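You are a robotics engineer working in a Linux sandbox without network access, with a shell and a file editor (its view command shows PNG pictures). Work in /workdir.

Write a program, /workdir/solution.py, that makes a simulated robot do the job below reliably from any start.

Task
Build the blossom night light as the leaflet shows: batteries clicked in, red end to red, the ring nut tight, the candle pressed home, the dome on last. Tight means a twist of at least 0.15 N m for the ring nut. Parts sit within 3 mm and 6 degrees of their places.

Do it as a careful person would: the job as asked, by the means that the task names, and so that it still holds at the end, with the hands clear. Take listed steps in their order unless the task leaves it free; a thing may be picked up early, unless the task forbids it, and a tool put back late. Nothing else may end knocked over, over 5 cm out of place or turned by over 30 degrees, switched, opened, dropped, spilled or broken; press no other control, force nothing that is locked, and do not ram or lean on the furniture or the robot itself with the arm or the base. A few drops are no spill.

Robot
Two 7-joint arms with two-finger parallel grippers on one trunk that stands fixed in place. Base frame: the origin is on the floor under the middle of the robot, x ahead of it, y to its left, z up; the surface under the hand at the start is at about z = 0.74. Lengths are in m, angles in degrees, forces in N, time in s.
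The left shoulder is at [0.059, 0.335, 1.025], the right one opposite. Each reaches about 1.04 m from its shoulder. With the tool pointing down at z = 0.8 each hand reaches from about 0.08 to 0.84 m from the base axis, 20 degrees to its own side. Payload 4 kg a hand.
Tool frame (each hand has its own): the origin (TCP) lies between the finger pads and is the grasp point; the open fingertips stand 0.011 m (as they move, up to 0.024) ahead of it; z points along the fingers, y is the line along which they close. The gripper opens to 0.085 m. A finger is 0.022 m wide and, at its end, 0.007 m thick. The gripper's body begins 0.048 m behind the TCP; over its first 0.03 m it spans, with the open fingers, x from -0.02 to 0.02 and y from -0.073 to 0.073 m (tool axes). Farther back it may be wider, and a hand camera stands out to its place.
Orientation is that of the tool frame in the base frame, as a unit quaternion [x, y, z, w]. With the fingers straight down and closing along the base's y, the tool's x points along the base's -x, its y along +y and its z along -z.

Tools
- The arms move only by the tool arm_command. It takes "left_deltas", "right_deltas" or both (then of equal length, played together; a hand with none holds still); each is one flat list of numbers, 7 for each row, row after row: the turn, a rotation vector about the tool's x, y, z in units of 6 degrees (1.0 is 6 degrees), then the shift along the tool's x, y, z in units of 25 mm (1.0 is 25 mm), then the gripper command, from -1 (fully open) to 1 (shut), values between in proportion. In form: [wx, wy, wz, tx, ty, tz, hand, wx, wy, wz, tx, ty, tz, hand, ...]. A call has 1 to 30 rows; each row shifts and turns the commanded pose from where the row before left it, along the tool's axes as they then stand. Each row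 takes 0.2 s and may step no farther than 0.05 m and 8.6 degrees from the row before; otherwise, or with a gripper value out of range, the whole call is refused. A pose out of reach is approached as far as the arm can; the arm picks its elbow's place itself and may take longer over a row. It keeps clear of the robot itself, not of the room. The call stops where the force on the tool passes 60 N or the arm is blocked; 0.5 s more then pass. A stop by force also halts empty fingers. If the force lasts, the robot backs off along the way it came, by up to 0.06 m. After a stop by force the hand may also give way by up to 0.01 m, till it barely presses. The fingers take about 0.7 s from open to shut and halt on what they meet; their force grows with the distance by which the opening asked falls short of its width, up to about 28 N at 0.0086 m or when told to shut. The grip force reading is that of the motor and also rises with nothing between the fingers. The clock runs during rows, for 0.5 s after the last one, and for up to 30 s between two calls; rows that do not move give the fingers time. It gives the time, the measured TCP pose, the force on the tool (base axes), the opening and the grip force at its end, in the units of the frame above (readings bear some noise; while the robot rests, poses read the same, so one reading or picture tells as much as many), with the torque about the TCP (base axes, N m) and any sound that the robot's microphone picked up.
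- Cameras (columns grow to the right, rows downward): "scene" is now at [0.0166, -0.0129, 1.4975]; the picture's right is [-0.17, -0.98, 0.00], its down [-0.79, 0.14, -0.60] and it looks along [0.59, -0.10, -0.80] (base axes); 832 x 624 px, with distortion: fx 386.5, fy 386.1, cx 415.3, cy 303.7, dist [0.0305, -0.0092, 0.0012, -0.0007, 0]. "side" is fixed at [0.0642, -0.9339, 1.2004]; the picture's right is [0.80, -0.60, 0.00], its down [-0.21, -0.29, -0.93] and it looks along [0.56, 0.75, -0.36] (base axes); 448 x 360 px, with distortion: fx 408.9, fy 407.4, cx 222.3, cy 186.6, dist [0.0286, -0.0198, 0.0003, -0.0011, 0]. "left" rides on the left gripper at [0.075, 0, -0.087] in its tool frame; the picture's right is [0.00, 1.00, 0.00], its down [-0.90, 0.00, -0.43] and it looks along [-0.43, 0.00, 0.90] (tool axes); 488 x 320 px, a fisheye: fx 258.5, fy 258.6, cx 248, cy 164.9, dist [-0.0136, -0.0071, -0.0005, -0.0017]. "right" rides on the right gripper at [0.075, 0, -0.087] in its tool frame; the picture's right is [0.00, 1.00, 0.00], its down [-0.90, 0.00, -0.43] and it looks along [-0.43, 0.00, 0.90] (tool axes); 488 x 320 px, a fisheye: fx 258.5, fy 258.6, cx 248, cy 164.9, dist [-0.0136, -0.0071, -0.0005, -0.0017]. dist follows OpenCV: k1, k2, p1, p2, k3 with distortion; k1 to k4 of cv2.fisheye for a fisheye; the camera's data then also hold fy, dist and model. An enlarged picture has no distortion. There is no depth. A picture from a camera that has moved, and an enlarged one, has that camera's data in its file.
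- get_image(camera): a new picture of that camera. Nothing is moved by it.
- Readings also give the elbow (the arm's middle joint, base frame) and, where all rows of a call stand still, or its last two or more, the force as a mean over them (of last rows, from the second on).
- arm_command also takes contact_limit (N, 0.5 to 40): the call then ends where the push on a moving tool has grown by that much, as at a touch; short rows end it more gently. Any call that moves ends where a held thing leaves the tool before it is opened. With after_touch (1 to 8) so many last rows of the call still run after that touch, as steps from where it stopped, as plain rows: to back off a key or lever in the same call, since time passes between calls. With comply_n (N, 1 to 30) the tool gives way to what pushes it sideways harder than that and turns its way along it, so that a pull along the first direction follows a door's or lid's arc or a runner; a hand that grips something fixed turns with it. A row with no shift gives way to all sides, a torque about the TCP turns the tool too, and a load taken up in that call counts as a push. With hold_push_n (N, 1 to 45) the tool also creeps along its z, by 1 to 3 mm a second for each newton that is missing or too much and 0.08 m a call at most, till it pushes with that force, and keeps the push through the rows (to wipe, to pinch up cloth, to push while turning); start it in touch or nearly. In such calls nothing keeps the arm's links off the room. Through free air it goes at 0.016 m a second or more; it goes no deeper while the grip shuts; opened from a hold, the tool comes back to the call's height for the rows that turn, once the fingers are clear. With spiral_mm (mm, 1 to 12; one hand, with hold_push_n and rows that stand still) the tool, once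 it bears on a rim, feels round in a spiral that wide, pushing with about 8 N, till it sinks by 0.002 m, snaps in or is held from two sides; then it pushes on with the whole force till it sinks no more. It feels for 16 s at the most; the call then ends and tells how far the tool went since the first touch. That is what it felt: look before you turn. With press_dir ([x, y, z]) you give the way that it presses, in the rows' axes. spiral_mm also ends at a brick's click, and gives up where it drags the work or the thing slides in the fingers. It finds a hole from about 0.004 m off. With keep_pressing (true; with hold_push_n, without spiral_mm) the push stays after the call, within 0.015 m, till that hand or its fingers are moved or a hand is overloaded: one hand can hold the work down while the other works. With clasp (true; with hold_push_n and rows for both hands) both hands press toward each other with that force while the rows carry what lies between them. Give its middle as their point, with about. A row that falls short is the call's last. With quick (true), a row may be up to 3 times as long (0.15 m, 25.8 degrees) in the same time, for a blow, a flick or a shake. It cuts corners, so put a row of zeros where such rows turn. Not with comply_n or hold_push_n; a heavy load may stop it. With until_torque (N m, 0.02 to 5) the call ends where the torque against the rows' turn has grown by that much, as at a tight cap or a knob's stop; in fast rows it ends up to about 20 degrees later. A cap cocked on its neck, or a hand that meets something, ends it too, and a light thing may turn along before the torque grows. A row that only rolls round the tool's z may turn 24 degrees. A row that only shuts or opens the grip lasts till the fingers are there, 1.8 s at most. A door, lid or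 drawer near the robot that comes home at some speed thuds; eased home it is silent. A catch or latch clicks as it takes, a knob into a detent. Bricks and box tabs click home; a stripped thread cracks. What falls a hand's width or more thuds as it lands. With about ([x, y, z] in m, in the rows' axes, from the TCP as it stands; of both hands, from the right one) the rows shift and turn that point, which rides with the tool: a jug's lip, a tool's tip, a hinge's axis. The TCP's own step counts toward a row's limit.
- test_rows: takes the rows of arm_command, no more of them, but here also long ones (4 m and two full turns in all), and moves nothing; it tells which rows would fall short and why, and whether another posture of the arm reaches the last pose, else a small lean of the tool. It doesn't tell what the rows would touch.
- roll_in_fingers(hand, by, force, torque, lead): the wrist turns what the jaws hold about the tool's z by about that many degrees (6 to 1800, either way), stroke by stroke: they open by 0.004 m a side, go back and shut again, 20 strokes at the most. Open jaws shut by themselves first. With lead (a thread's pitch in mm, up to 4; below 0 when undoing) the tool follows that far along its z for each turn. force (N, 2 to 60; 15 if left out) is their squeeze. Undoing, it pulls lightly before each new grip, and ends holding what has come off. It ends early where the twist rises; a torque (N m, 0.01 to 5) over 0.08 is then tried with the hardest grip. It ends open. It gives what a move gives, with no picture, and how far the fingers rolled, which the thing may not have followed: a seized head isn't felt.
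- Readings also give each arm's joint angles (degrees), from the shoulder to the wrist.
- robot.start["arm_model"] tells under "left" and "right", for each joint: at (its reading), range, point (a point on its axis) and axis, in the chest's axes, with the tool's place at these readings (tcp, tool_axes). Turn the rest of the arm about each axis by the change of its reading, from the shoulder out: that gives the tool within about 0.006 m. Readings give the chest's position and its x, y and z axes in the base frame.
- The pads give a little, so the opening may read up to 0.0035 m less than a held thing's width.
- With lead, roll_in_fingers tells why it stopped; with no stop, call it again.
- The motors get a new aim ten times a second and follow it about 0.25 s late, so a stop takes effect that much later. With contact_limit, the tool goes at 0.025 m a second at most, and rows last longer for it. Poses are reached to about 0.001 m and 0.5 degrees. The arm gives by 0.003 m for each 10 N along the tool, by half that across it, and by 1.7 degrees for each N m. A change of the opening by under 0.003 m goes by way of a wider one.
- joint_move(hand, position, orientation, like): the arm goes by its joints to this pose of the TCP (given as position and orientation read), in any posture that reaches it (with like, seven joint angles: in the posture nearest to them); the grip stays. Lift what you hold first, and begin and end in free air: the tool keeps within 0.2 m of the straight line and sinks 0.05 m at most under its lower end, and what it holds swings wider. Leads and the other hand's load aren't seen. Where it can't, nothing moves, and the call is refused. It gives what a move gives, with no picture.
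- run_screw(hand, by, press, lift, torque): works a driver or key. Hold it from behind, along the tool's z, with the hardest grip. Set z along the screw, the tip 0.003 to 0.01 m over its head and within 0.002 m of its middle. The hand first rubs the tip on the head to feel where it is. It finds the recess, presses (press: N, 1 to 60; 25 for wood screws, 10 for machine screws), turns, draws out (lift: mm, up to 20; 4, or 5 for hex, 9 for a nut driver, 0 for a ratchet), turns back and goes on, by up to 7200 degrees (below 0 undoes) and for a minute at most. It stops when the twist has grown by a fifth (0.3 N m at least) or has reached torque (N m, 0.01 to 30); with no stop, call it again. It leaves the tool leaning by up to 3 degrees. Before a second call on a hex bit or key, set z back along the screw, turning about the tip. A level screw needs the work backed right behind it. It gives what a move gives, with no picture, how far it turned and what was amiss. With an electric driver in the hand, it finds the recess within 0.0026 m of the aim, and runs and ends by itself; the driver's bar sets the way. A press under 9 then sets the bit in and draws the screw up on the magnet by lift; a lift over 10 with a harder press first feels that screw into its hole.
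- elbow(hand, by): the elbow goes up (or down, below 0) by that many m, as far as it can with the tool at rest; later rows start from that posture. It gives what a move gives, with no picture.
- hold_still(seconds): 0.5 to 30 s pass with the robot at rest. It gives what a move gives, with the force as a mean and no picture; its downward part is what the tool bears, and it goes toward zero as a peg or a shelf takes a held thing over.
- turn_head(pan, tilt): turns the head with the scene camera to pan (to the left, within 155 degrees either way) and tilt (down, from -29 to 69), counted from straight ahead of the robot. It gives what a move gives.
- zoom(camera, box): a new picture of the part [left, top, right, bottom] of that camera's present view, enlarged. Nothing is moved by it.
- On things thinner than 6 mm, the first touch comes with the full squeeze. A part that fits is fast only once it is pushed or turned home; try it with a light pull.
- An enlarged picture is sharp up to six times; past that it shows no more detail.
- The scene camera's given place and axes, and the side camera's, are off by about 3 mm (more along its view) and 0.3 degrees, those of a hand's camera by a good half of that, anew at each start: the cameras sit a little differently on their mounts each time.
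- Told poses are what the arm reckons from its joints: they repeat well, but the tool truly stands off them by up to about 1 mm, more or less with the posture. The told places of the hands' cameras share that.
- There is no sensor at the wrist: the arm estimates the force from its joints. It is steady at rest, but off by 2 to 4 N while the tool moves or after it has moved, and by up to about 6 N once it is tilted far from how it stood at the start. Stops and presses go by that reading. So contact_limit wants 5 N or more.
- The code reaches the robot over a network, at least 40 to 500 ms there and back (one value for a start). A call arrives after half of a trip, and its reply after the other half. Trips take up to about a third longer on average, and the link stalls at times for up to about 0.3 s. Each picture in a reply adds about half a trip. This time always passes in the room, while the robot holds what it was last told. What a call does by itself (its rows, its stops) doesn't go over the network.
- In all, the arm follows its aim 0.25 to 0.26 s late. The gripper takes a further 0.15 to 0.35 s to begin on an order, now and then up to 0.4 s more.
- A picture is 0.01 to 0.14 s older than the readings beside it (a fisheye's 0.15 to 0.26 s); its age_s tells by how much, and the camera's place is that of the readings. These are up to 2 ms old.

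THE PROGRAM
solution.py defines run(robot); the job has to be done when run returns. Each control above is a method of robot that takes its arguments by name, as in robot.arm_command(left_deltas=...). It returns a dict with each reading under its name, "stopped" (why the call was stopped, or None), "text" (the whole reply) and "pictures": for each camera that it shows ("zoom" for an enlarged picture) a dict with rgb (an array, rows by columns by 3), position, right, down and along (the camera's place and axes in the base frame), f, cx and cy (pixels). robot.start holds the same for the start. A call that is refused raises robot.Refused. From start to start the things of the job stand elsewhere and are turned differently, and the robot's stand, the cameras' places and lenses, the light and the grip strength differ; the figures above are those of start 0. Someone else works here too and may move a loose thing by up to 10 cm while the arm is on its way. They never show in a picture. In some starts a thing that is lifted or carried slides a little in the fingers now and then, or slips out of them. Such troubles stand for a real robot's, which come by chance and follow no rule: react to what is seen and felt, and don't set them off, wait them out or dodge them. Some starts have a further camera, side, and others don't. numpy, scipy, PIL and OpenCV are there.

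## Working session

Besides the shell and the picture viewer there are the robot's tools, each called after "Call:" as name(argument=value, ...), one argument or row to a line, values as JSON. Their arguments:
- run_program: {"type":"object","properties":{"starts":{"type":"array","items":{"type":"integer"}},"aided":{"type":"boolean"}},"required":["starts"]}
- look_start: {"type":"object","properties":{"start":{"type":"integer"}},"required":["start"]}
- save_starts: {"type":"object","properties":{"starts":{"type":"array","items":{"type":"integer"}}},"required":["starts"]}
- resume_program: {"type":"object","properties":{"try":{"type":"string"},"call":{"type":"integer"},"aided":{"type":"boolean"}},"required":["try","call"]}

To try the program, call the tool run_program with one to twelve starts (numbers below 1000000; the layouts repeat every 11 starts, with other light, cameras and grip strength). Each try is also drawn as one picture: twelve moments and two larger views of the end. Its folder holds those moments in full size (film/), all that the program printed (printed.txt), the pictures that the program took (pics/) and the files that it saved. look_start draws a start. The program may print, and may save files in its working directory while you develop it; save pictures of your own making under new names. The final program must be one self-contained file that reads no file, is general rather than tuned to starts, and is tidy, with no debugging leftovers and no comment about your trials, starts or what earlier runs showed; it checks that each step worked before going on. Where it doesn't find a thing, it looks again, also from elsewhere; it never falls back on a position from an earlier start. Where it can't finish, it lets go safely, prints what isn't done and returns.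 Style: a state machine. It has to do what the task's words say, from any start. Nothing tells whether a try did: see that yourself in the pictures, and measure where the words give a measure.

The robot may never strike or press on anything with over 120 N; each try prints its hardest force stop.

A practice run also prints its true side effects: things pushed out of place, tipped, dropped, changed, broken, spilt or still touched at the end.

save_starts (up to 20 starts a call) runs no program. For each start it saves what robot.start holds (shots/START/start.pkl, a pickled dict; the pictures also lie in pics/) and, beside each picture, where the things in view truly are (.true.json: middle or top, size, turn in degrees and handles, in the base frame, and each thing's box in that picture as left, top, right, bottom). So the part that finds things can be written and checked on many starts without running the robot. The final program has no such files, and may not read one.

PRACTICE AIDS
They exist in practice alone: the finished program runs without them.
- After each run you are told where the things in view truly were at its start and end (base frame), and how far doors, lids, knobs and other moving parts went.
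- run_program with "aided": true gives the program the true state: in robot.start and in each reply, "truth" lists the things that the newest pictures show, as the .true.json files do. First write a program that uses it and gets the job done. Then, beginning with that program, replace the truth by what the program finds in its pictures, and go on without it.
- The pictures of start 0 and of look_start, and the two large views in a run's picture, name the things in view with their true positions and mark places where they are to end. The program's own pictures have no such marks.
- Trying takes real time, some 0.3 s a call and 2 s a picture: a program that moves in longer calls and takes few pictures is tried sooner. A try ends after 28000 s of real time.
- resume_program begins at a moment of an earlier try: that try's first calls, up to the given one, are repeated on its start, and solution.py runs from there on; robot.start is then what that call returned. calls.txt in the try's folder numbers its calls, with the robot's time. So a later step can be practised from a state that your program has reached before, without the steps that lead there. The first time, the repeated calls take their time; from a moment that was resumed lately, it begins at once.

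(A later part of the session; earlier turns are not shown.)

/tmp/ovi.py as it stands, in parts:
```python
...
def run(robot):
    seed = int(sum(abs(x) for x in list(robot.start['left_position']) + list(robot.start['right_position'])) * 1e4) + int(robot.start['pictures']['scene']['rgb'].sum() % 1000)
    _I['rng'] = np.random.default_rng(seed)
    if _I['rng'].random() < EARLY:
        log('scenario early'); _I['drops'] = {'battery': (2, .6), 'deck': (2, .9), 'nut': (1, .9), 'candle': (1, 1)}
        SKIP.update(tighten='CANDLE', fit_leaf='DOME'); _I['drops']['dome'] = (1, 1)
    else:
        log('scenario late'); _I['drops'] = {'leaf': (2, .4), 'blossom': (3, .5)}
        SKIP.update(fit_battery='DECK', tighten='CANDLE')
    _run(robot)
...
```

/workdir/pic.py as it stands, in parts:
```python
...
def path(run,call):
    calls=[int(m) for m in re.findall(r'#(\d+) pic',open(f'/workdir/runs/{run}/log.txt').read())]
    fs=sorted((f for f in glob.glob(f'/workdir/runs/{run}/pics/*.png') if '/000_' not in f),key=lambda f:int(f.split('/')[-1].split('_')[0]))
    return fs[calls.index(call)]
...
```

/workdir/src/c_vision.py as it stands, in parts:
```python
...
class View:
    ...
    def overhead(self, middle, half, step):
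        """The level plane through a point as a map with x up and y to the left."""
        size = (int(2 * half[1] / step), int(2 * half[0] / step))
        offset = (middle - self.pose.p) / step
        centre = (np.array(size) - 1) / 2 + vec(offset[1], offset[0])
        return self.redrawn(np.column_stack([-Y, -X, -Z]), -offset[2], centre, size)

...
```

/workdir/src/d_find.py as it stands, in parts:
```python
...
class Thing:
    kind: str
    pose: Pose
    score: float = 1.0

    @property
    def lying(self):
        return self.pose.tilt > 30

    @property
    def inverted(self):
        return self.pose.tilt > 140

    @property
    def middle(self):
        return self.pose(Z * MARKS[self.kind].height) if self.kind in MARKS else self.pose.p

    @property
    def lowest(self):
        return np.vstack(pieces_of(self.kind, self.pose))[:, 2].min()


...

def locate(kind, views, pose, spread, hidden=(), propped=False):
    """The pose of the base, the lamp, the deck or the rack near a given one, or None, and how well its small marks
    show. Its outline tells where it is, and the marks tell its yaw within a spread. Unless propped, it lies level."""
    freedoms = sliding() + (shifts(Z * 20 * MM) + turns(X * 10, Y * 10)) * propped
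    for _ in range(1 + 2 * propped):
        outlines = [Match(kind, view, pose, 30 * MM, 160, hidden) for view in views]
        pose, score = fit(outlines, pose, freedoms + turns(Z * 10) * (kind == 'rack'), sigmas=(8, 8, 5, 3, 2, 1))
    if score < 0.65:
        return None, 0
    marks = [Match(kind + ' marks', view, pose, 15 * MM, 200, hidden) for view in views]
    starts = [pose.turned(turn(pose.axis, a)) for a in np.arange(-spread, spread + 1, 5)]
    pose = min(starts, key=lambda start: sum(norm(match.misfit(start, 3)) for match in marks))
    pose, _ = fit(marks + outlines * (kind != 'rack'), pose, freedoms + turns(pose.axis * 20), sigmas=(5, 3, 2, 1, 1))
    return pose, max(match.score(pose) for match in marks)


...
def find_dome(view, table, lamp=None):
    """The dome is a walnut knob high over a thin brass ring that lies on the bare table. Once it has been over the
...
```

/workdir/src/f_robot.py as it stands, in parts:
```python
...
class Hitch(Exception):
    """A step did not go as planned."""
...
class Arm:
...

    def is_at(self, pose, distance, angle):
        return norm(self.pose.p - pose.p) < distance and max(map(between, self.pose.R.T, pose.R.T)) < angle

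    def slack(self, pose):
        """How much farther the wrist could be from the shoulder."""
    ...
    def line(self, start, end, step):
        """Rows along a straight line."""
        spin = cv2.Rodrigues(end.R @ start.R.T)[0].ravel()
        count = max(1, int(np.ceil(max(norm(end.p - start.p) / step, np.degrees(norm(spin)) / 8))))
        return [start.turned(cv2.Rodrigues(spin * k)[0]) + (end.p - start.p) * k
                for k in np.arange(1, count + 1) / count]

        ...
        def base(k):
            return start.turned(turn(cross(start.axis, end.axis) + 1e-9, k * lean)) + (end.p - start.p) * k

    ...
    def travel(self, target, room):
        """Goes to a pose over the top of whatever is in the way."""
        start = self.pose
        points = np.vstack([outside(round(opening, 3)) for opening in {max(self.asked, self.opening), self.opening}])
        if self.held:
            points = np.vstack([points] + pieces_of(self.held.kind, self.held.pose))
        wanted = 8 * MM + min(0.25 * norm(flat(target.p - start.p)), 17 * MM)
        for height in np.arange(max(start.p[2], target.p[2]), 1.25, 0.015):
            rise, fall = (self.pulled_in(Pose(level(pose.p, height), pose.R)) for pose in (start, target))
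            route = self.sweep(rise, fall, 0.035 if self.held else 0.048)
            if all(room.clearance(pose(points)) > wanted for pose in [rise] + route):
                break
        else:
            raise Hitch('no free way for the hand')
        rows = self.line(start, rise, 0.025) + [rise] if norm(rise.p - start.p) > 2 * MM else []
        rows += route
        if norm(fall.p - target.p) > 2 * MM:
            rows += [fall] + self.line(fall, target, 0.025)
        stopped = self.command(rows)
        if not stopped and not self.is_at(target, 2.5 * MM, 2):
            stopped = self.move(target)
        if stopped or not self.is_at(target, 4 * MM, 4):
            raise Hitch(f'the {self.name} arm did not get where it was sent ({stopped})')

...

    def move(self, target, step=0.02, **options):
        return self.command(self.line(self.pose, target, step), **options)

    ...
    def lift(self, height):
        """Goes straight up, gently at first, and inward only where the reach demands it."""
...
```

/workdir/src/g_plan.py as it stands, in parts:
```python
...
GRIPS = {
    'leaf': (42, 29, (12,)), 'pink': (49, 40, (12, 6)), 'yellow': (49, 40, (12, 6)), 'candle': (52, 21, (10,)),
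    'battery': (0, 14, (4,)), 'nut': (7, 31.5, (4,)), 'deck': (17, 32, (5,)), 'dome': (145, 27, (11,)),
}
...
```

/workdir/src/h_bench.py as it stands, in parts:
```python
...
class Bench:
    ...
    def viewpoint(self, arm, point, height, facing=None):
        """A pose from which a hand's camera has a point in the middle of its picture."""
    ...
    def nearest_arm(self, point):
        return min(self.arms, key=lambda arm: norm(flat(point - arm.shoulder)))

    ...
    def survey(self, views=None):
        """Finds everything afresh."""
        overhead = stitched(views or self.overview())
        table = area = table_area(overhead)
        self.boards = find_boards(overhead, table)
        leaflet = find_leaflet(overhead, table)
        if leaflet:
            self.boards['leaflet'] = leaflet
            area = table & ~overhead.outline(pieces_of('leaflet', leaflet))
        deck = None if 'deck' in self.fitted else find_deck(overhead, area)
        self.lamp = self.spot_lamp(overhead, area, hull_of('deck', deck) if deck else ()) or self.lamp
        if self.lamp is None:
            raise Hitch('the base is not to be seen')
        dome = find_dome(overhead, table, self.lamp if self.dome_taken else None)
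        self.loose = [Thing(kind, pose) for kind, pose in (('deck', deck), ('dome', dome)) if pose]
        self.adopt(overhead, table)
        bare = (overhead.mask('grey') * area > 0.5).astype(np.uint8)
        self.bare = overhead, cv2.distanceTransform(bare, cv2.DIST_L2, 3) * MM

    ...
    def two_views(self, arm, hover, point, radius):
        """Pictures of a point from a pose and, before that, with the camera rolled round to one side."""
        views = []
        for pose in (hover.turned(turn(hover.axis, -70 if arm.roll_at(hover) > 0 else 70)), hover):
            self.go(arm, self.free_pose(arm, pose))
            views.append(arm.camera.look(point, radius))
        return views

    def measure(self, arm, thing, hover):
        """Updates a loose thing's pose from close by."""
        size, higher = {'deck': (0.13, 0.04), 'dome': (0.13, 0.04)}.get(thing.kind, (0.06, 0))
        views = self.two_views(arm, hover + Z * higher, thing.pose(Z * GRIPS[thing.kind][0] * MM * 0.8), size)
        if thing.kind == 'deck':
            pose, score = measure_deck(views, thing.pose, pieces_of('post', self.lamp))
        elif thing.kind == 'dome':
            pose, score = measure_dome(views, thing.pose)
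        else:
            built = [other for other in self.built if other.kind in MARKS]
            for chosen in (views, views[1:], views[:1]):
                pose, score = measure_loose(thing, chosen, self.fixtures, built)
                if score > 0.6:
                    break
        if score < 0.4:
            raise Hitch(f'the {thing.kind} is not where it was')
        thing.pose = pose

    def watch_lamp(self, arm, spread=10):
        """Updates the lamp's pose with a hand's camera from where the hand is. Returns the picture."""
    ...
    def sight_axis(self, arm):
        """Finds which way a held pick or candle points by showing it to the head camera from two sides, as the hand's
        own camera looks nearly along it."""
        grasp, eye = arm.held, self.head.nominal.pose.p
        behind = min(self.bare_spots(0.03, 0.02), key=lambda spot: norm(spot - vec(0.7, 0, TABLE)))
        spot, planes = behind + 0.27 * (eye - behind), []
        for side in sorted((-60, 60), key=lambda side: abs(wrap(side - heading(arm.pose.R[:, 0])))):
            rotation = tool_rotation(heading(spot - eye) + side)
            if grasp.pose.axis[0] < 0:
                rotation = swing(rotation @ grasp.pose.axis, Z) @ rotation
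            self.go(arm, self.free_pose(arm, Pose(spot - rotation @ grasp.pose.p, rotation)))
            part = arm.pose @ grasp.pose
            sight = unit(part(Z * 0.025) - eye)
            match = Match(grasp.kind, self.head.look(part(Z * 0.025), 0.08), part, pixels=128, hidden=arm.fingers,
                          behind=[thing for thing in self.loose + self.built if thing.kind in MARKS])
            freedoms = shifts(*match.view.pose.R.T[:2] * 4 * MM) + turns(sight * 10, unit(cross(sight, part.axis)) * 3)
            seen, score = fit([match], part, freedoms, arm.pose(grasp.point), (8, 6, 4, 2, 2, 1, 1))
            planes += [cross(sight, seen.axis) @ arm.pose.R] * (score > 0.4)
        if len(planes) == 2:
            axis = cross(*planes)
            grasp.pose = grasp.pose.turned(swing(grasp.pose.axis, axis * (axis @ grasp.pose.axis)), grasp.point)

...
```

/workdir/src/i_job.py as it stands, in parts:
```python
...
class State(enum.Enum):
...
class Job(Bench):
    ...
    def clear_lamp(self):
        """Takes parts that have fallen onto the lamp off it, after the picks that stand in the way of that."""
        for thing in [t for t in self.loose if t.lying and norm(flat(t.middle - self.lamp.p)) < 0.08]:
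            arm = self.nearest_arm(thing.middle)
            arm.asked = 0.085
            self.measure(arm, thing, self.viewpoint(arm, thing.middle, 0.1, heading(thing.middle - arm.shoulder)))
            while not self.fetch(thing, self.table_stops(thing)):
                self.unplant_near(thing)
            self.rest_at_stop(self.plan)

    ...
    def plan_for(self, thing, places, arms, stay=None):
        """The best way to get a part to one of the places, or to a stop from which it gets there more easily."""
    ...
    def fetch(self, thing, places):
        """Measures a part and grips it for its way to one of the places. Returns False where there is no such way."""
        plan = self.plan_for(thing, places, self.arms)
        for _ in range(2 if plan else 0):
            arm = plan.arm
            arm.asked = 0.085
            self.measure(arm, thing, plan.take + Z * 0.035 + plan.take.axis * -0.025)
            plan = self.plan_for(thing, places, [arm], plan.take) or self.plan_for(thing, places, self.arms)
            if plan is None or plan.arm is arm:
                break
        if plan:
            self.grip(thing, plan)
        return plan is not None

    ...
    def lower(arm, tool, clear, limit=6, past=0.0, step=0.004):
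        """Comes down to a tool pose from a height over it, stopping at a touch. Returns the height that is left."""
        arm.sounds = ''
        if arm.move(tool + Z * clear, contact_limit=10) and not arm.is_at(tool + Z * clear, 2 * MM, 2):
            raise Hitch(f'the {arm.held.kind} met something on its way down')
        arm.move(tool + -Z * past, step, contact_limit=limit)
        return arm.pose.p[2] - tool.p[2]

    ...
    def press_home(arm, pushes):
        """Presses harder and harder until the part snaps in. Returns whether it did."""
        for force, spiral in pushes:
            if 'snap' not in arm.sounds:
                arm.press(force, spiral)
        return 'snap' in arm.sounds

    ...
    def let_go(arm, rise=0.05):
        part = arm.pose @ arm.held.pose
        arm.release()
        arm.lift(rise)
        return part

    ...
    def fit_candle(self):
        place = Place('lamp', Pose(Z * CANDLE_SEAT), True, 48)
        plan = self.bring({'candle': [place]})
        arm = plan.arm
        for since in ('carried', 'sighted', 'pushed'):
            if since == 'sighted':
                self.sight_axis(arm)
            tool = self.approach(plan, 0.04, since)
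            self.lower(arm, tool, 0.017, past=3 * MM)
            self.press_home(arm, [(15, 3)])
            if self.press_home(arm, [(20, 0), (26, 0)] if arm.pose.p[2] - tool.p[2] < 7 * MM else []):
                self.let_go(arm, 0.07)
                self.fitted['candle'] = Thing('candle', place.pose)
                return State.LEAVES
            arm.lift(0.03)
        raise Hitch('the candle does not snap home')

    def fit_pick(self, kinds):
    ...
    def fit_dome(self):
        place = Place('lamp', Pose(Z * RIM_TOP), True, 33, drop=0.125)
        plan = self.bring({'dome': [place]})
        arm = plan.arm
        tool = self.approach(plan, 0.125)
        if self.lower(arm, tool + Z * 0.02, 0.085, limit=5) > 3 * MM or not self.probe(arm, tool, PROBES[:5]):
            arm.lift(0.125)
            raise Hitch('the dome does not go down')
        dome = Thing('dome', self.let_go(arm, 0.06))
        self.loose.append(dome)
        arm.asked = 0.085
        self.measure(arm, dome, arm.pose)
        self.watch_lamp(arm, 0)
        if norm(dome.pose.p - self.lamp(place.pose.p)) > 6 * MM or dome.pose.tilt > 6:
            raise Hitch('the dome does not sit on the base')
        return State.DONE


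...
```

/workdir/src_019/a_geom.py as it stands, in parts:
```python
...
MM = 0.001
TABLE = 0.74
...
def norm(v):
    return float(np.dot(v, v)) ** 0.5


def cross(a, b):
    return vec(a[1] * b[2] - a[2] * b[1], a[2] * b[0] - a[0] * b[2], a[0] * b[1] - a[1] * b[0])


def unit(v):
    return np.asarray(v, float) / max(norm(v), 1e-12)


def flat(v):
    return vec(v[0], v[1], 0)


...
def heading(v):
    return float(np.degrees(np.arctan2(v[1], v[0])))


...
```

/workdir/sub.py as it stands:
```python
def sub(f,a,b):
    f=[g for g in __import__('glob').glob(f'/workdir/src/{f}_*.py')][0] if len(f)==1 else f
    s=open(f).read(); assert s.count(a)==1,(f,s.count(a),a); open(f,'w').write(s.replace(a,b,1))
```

```bash
cd /workdir && cat > /tmp/e.py <<'EOF'
import sys; sys.path.insert(0,'/workdir')
from sub import sub
sub('f','''        rows = self.line(start, rise, 0.025) + [rise] if norm(rise.p - start.p) > 2 * MM else []
        rows += route
        if norm(fall.p - target.p) > 2 * MM:
            rows += [fall] + self.line(fall, target, 0.025)
''','''        rows = route if rise.is_near(start, 0.1 * MM, 0.05) else self.line(start, rise, 0.025) + [rise] + route
        if not fall.is_near(target, 0.1 * MM, 0.05):
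            rows += [fall] + self.line(fall, target, 0.025)
''')
sub('f','''    def is_at(self, pose, distance, angle):
        return norm(self.pose.p - pose.p) < distance and max(map(between, self.pose.R.T, pose.R.T)) < angle

''','')
sub('f','''        if not stopped and not self.is_at(target, 2.5 * MM, 2):''','''        if not stopped and not self.pose.is_near(target, 2.5 * MM, 2):''')
sub('f','''        if stopped or not self.is_at(target, 4 * MM, 4):''','''        if stopped or not self.pose.is_near(target, 4 * MM, 4):''')
sub('i','''not arm.is_at(tool + Z * clear, 2 * MM, 2)''','''not arm.pose.is_near(tool + Z * clear, 2 * MM, 2)''')
sub('f','''    def move(self, target, step=0.02, **options):''','''    def clear_sight(self, eye, point):
        """Raises the elbow if it is in the way of a camera's sight of a point."""
        if norm(cross(self.readings[self.name + '_elbow'] - eye, unit(point - eye))) < 0.11:
            self.readings.update(self.robot.elbow(hand=self.name, by=0.06))

    def move(self, target, step=0.02, **options):''')
sub('h','''            part = arm.pose @ grasp.pose
            sight = unit''','''            arm.clear_sight(eye, spot)
            part = arm.pose @ grasp.pose
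            sight = unit''')
sub('h','''        dome = find_dome(overhead, table, self.lamp if self.dome_taken else None)
''','''        deck = deck and propped_on(self.lamp, deck, overhead.pose.p)
        dome = find_dome(overhead, table, self.lamp if self.dome_taken else None)
''')
sub('d','''def locate(kind, views''','''def propped_on(base, deck, eye):
    """The deck's pose as read from an eye, raised along that sight as far as it overlaps the base."""
    for height in np.arange(0, 0.06, 0.005):
        pose = deck + (eye - deck.p) * height / (eye[2] - TABLE)
        if height >= 0.4 * (0.16 - norm(flat(pose.p - base.p))):
            break
    return pose


def locate(kind, views''')
sub('i','''        plan = self.plan_for(thing, places, self.arms)
        for _ in range(2 if plan else 0):
''','''        plan = self.plan_for(thing, places, self.arms)
        if plan is None and not thing.measured:
            self.measure_from_above(thing)
            plan = self.plan_for(thing, places, self.arms)
        for _ in range(2 if plan else 0):
''')
sub('i','''            arm = self.nearest_arm(thing.middle)
            arm.asked = 0.085
            self.measure(arm, thing, self.viewpoint(arm, thing.middle, 0.1, heading(thing.middle - arm.shoulder)))
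            while not''','''            while not''')
sub('i','''            arm = plan.arm
            arm.asked = 0.085
            self.measure(''','''            arm = plan.arm
            self.measure(''')
sub('i','''        arm.asked = 0.085
        self.measure(arm, dome, arm.pose)''','''        self.measure(arm, dome, arm.pose)''')
sub('h','''        views = self.two_views(arm, hover + Z * higher''','''        arm.asked = 0.085
        views = self.two_views(arm, hover + Z * higher''')
sub('h','''        thing.pose = pose

''','''        thing.pose, thing.measured = pose, True

    def measure_from_above(self, thing):
        arm, grip = self.nearest_arm(thing.middle), thing.pose(Z * GRIPS[thing.kind][0] * MM)
        self.measure(arm, thing, self.viewpoint(arm, grip, 0.08, heading(grip - arm.shoulder)))

''')
sub('d','''    score: float = 1.0

    @property
    def lying''','''    score: float = 1.0
    measured: bool = False

    @property
    def lying''')
sub('i','''            if self.press_home(arm, [(20, 0), (26, 0)] if arm.pose.p[2] - tool.p[2] < 7 * MM else []):
                self.let_go(arm, 0.07)
                self.fitted['candle'] = Thing('candle', place.pose)
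                return State.LEAVES
            arm.lift(0.03)
        raise Hitch('the candle does not snap home')
''','''            if 'snap' in arm.sounds or arm.pose.p[2] - tool.p[2] < 7 * MM:
                break
            arm.lift(0.03)
        else:
            raise Hitch('the candle does not find the hole in the post')
        # Once in the post, the candle is never pulled back: it would take the lamp along.
        snapped = self.press_home(arm, [(20, 0), (26, 0), (35, 0)])
        self.let_go(arm, 0.07)
        if not snapped:
            raise Hitch('the candle does not snap home')
        self.fitted['candle'] = Thing('candle', place.pose)
        return State.LEAVES
''')
EOF
python3 /tmp/e.py; sed -n 1,112p src/a_geom.py | grep -n -A45 '^class Pose'
```

```text
76:class Pose:
77-    p: np.ndarray
78-    R: np.ndarray = field(default_factory=lambda: np.eye(3))
79-
80-    def __matmul__(self, other):
81-        return Pose(self.p + self.R @ other.p, self.R @ other.R)
82-
83-    def __call__(self, points):
84-        return np.asarray(points, float) @ self.R.T + self.p
85-
86-    def __add__(self, shift):
87-        return Pose(self.p + shift, self.R)
88-
89-    def inverse(self):
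90-        return Pose(-self.R.T @ self.p, self.R.T)
91-
92-    def turned(self, rotation, pivot=None):
93-        pivot = self.p if pivot is None else pivot
94-        return Pose(pivot + rotation @ (self.p - pivot), rotation @ self.R)
95-
96-    @property
97-    def axis(self):
98-        return self.R[:, 2]
99-
100-    @property
101-    def yaw(self):
102-        return heading(self.R[:, 0])
103-
104-    @property
105-    def tilt(self):
106-        return between(self.axis, Z)
107-
108-
109-def upright(position, yaw=0.0):
110-    return Pose(np.asarray(position, float), turn(Z, yaw))
111-
112-
```

```bash
cd /workdir && cat > /tmp/e.py <<'EOF'
import sys; sys.path.insert(0,'/workdir')
from sub import sub
sub('a','''    @property
    def axis(self):''','''    def is_near(self, other, distance, angle):
        return norm(self.p - other.p) < distance and max(map(between, self.R.T, other.R.T)) < angle

    @property
    def axis(self):''')
s=open('/workdir/inj.py').read()
s=s.replace("SKIP.update(tighten='CANDLE', fit_leaf='DOME')","SKIP.update(fit_leaf='DOME')").replace("SKIP.update(fit_battery='DECK', tighten='CANDLE')","SKIP.update(fit_battery='DECK')")
s=s.replace("'battery': (2, .6), 'deck': (2, .9)","'battery': (1, .5), 'deck': (1, .9)")
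open('/workdir/inj.py','w').write(s)
EOF
python3 /tmp/e.py; grep -n -A3 'def between' src/a_geom.py; grep -n 'is_at' src/* *.py | grep -v solution; OMP_NUM_THREADS=1 python3 t_plan.py 3 2>&1 | tail -5;  cat ov.py inj.py > /tmp/ovi.py && python3 build.py /tmp/ovi.py && python3 -c "import solution"
```

```text
61:def between(a, b):
62-    return float(np.degrees(np.arctan2(norm(cross(a, b)), np.dot(a, b))))
63-
64-
e_edit10.py:110:sub('f', '''    def is_at(self''', '''    @property
e_edit10.py:114:    def is_at(self''')
e_edit2.py:132:""","""        if not stopped and not self.is_at(target, 2.5 * MM, 2):
e_edit2.py:134:        if stopped or not self.is_at(target, 4 * MM, 4):
e_edit2.py:136:sub('f',"""    def slack(self, pose):""","""    def is_at(self, pose, distance, angle):
e_edit3.py:129:        if arm.move(tool + Z * clear, contact_limit=10) and not arm.is_at(tool + Z * clear, 2 * MM, 2):
3 lamp [0.65 -0.21] batt(0.79,-0.01) l c6.0 t18->la t17 | batt(0.63,0.23) r c7.3 t18->la t17 | nut(0.56,0.20) l c0.2 t0->ro t0 | nut(0.45,0.01) r c0.3 t0->la t0 | leaf(0.83,0.05) l c5.5 t24->la t24 | leaf(0.75,0.23) l c6.4 t8->ra t8 | leaf(0.66,-0.07) r c0.8 t0->la t0 | pink(0.68,0.21) r c6.4 t24->la t24
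```

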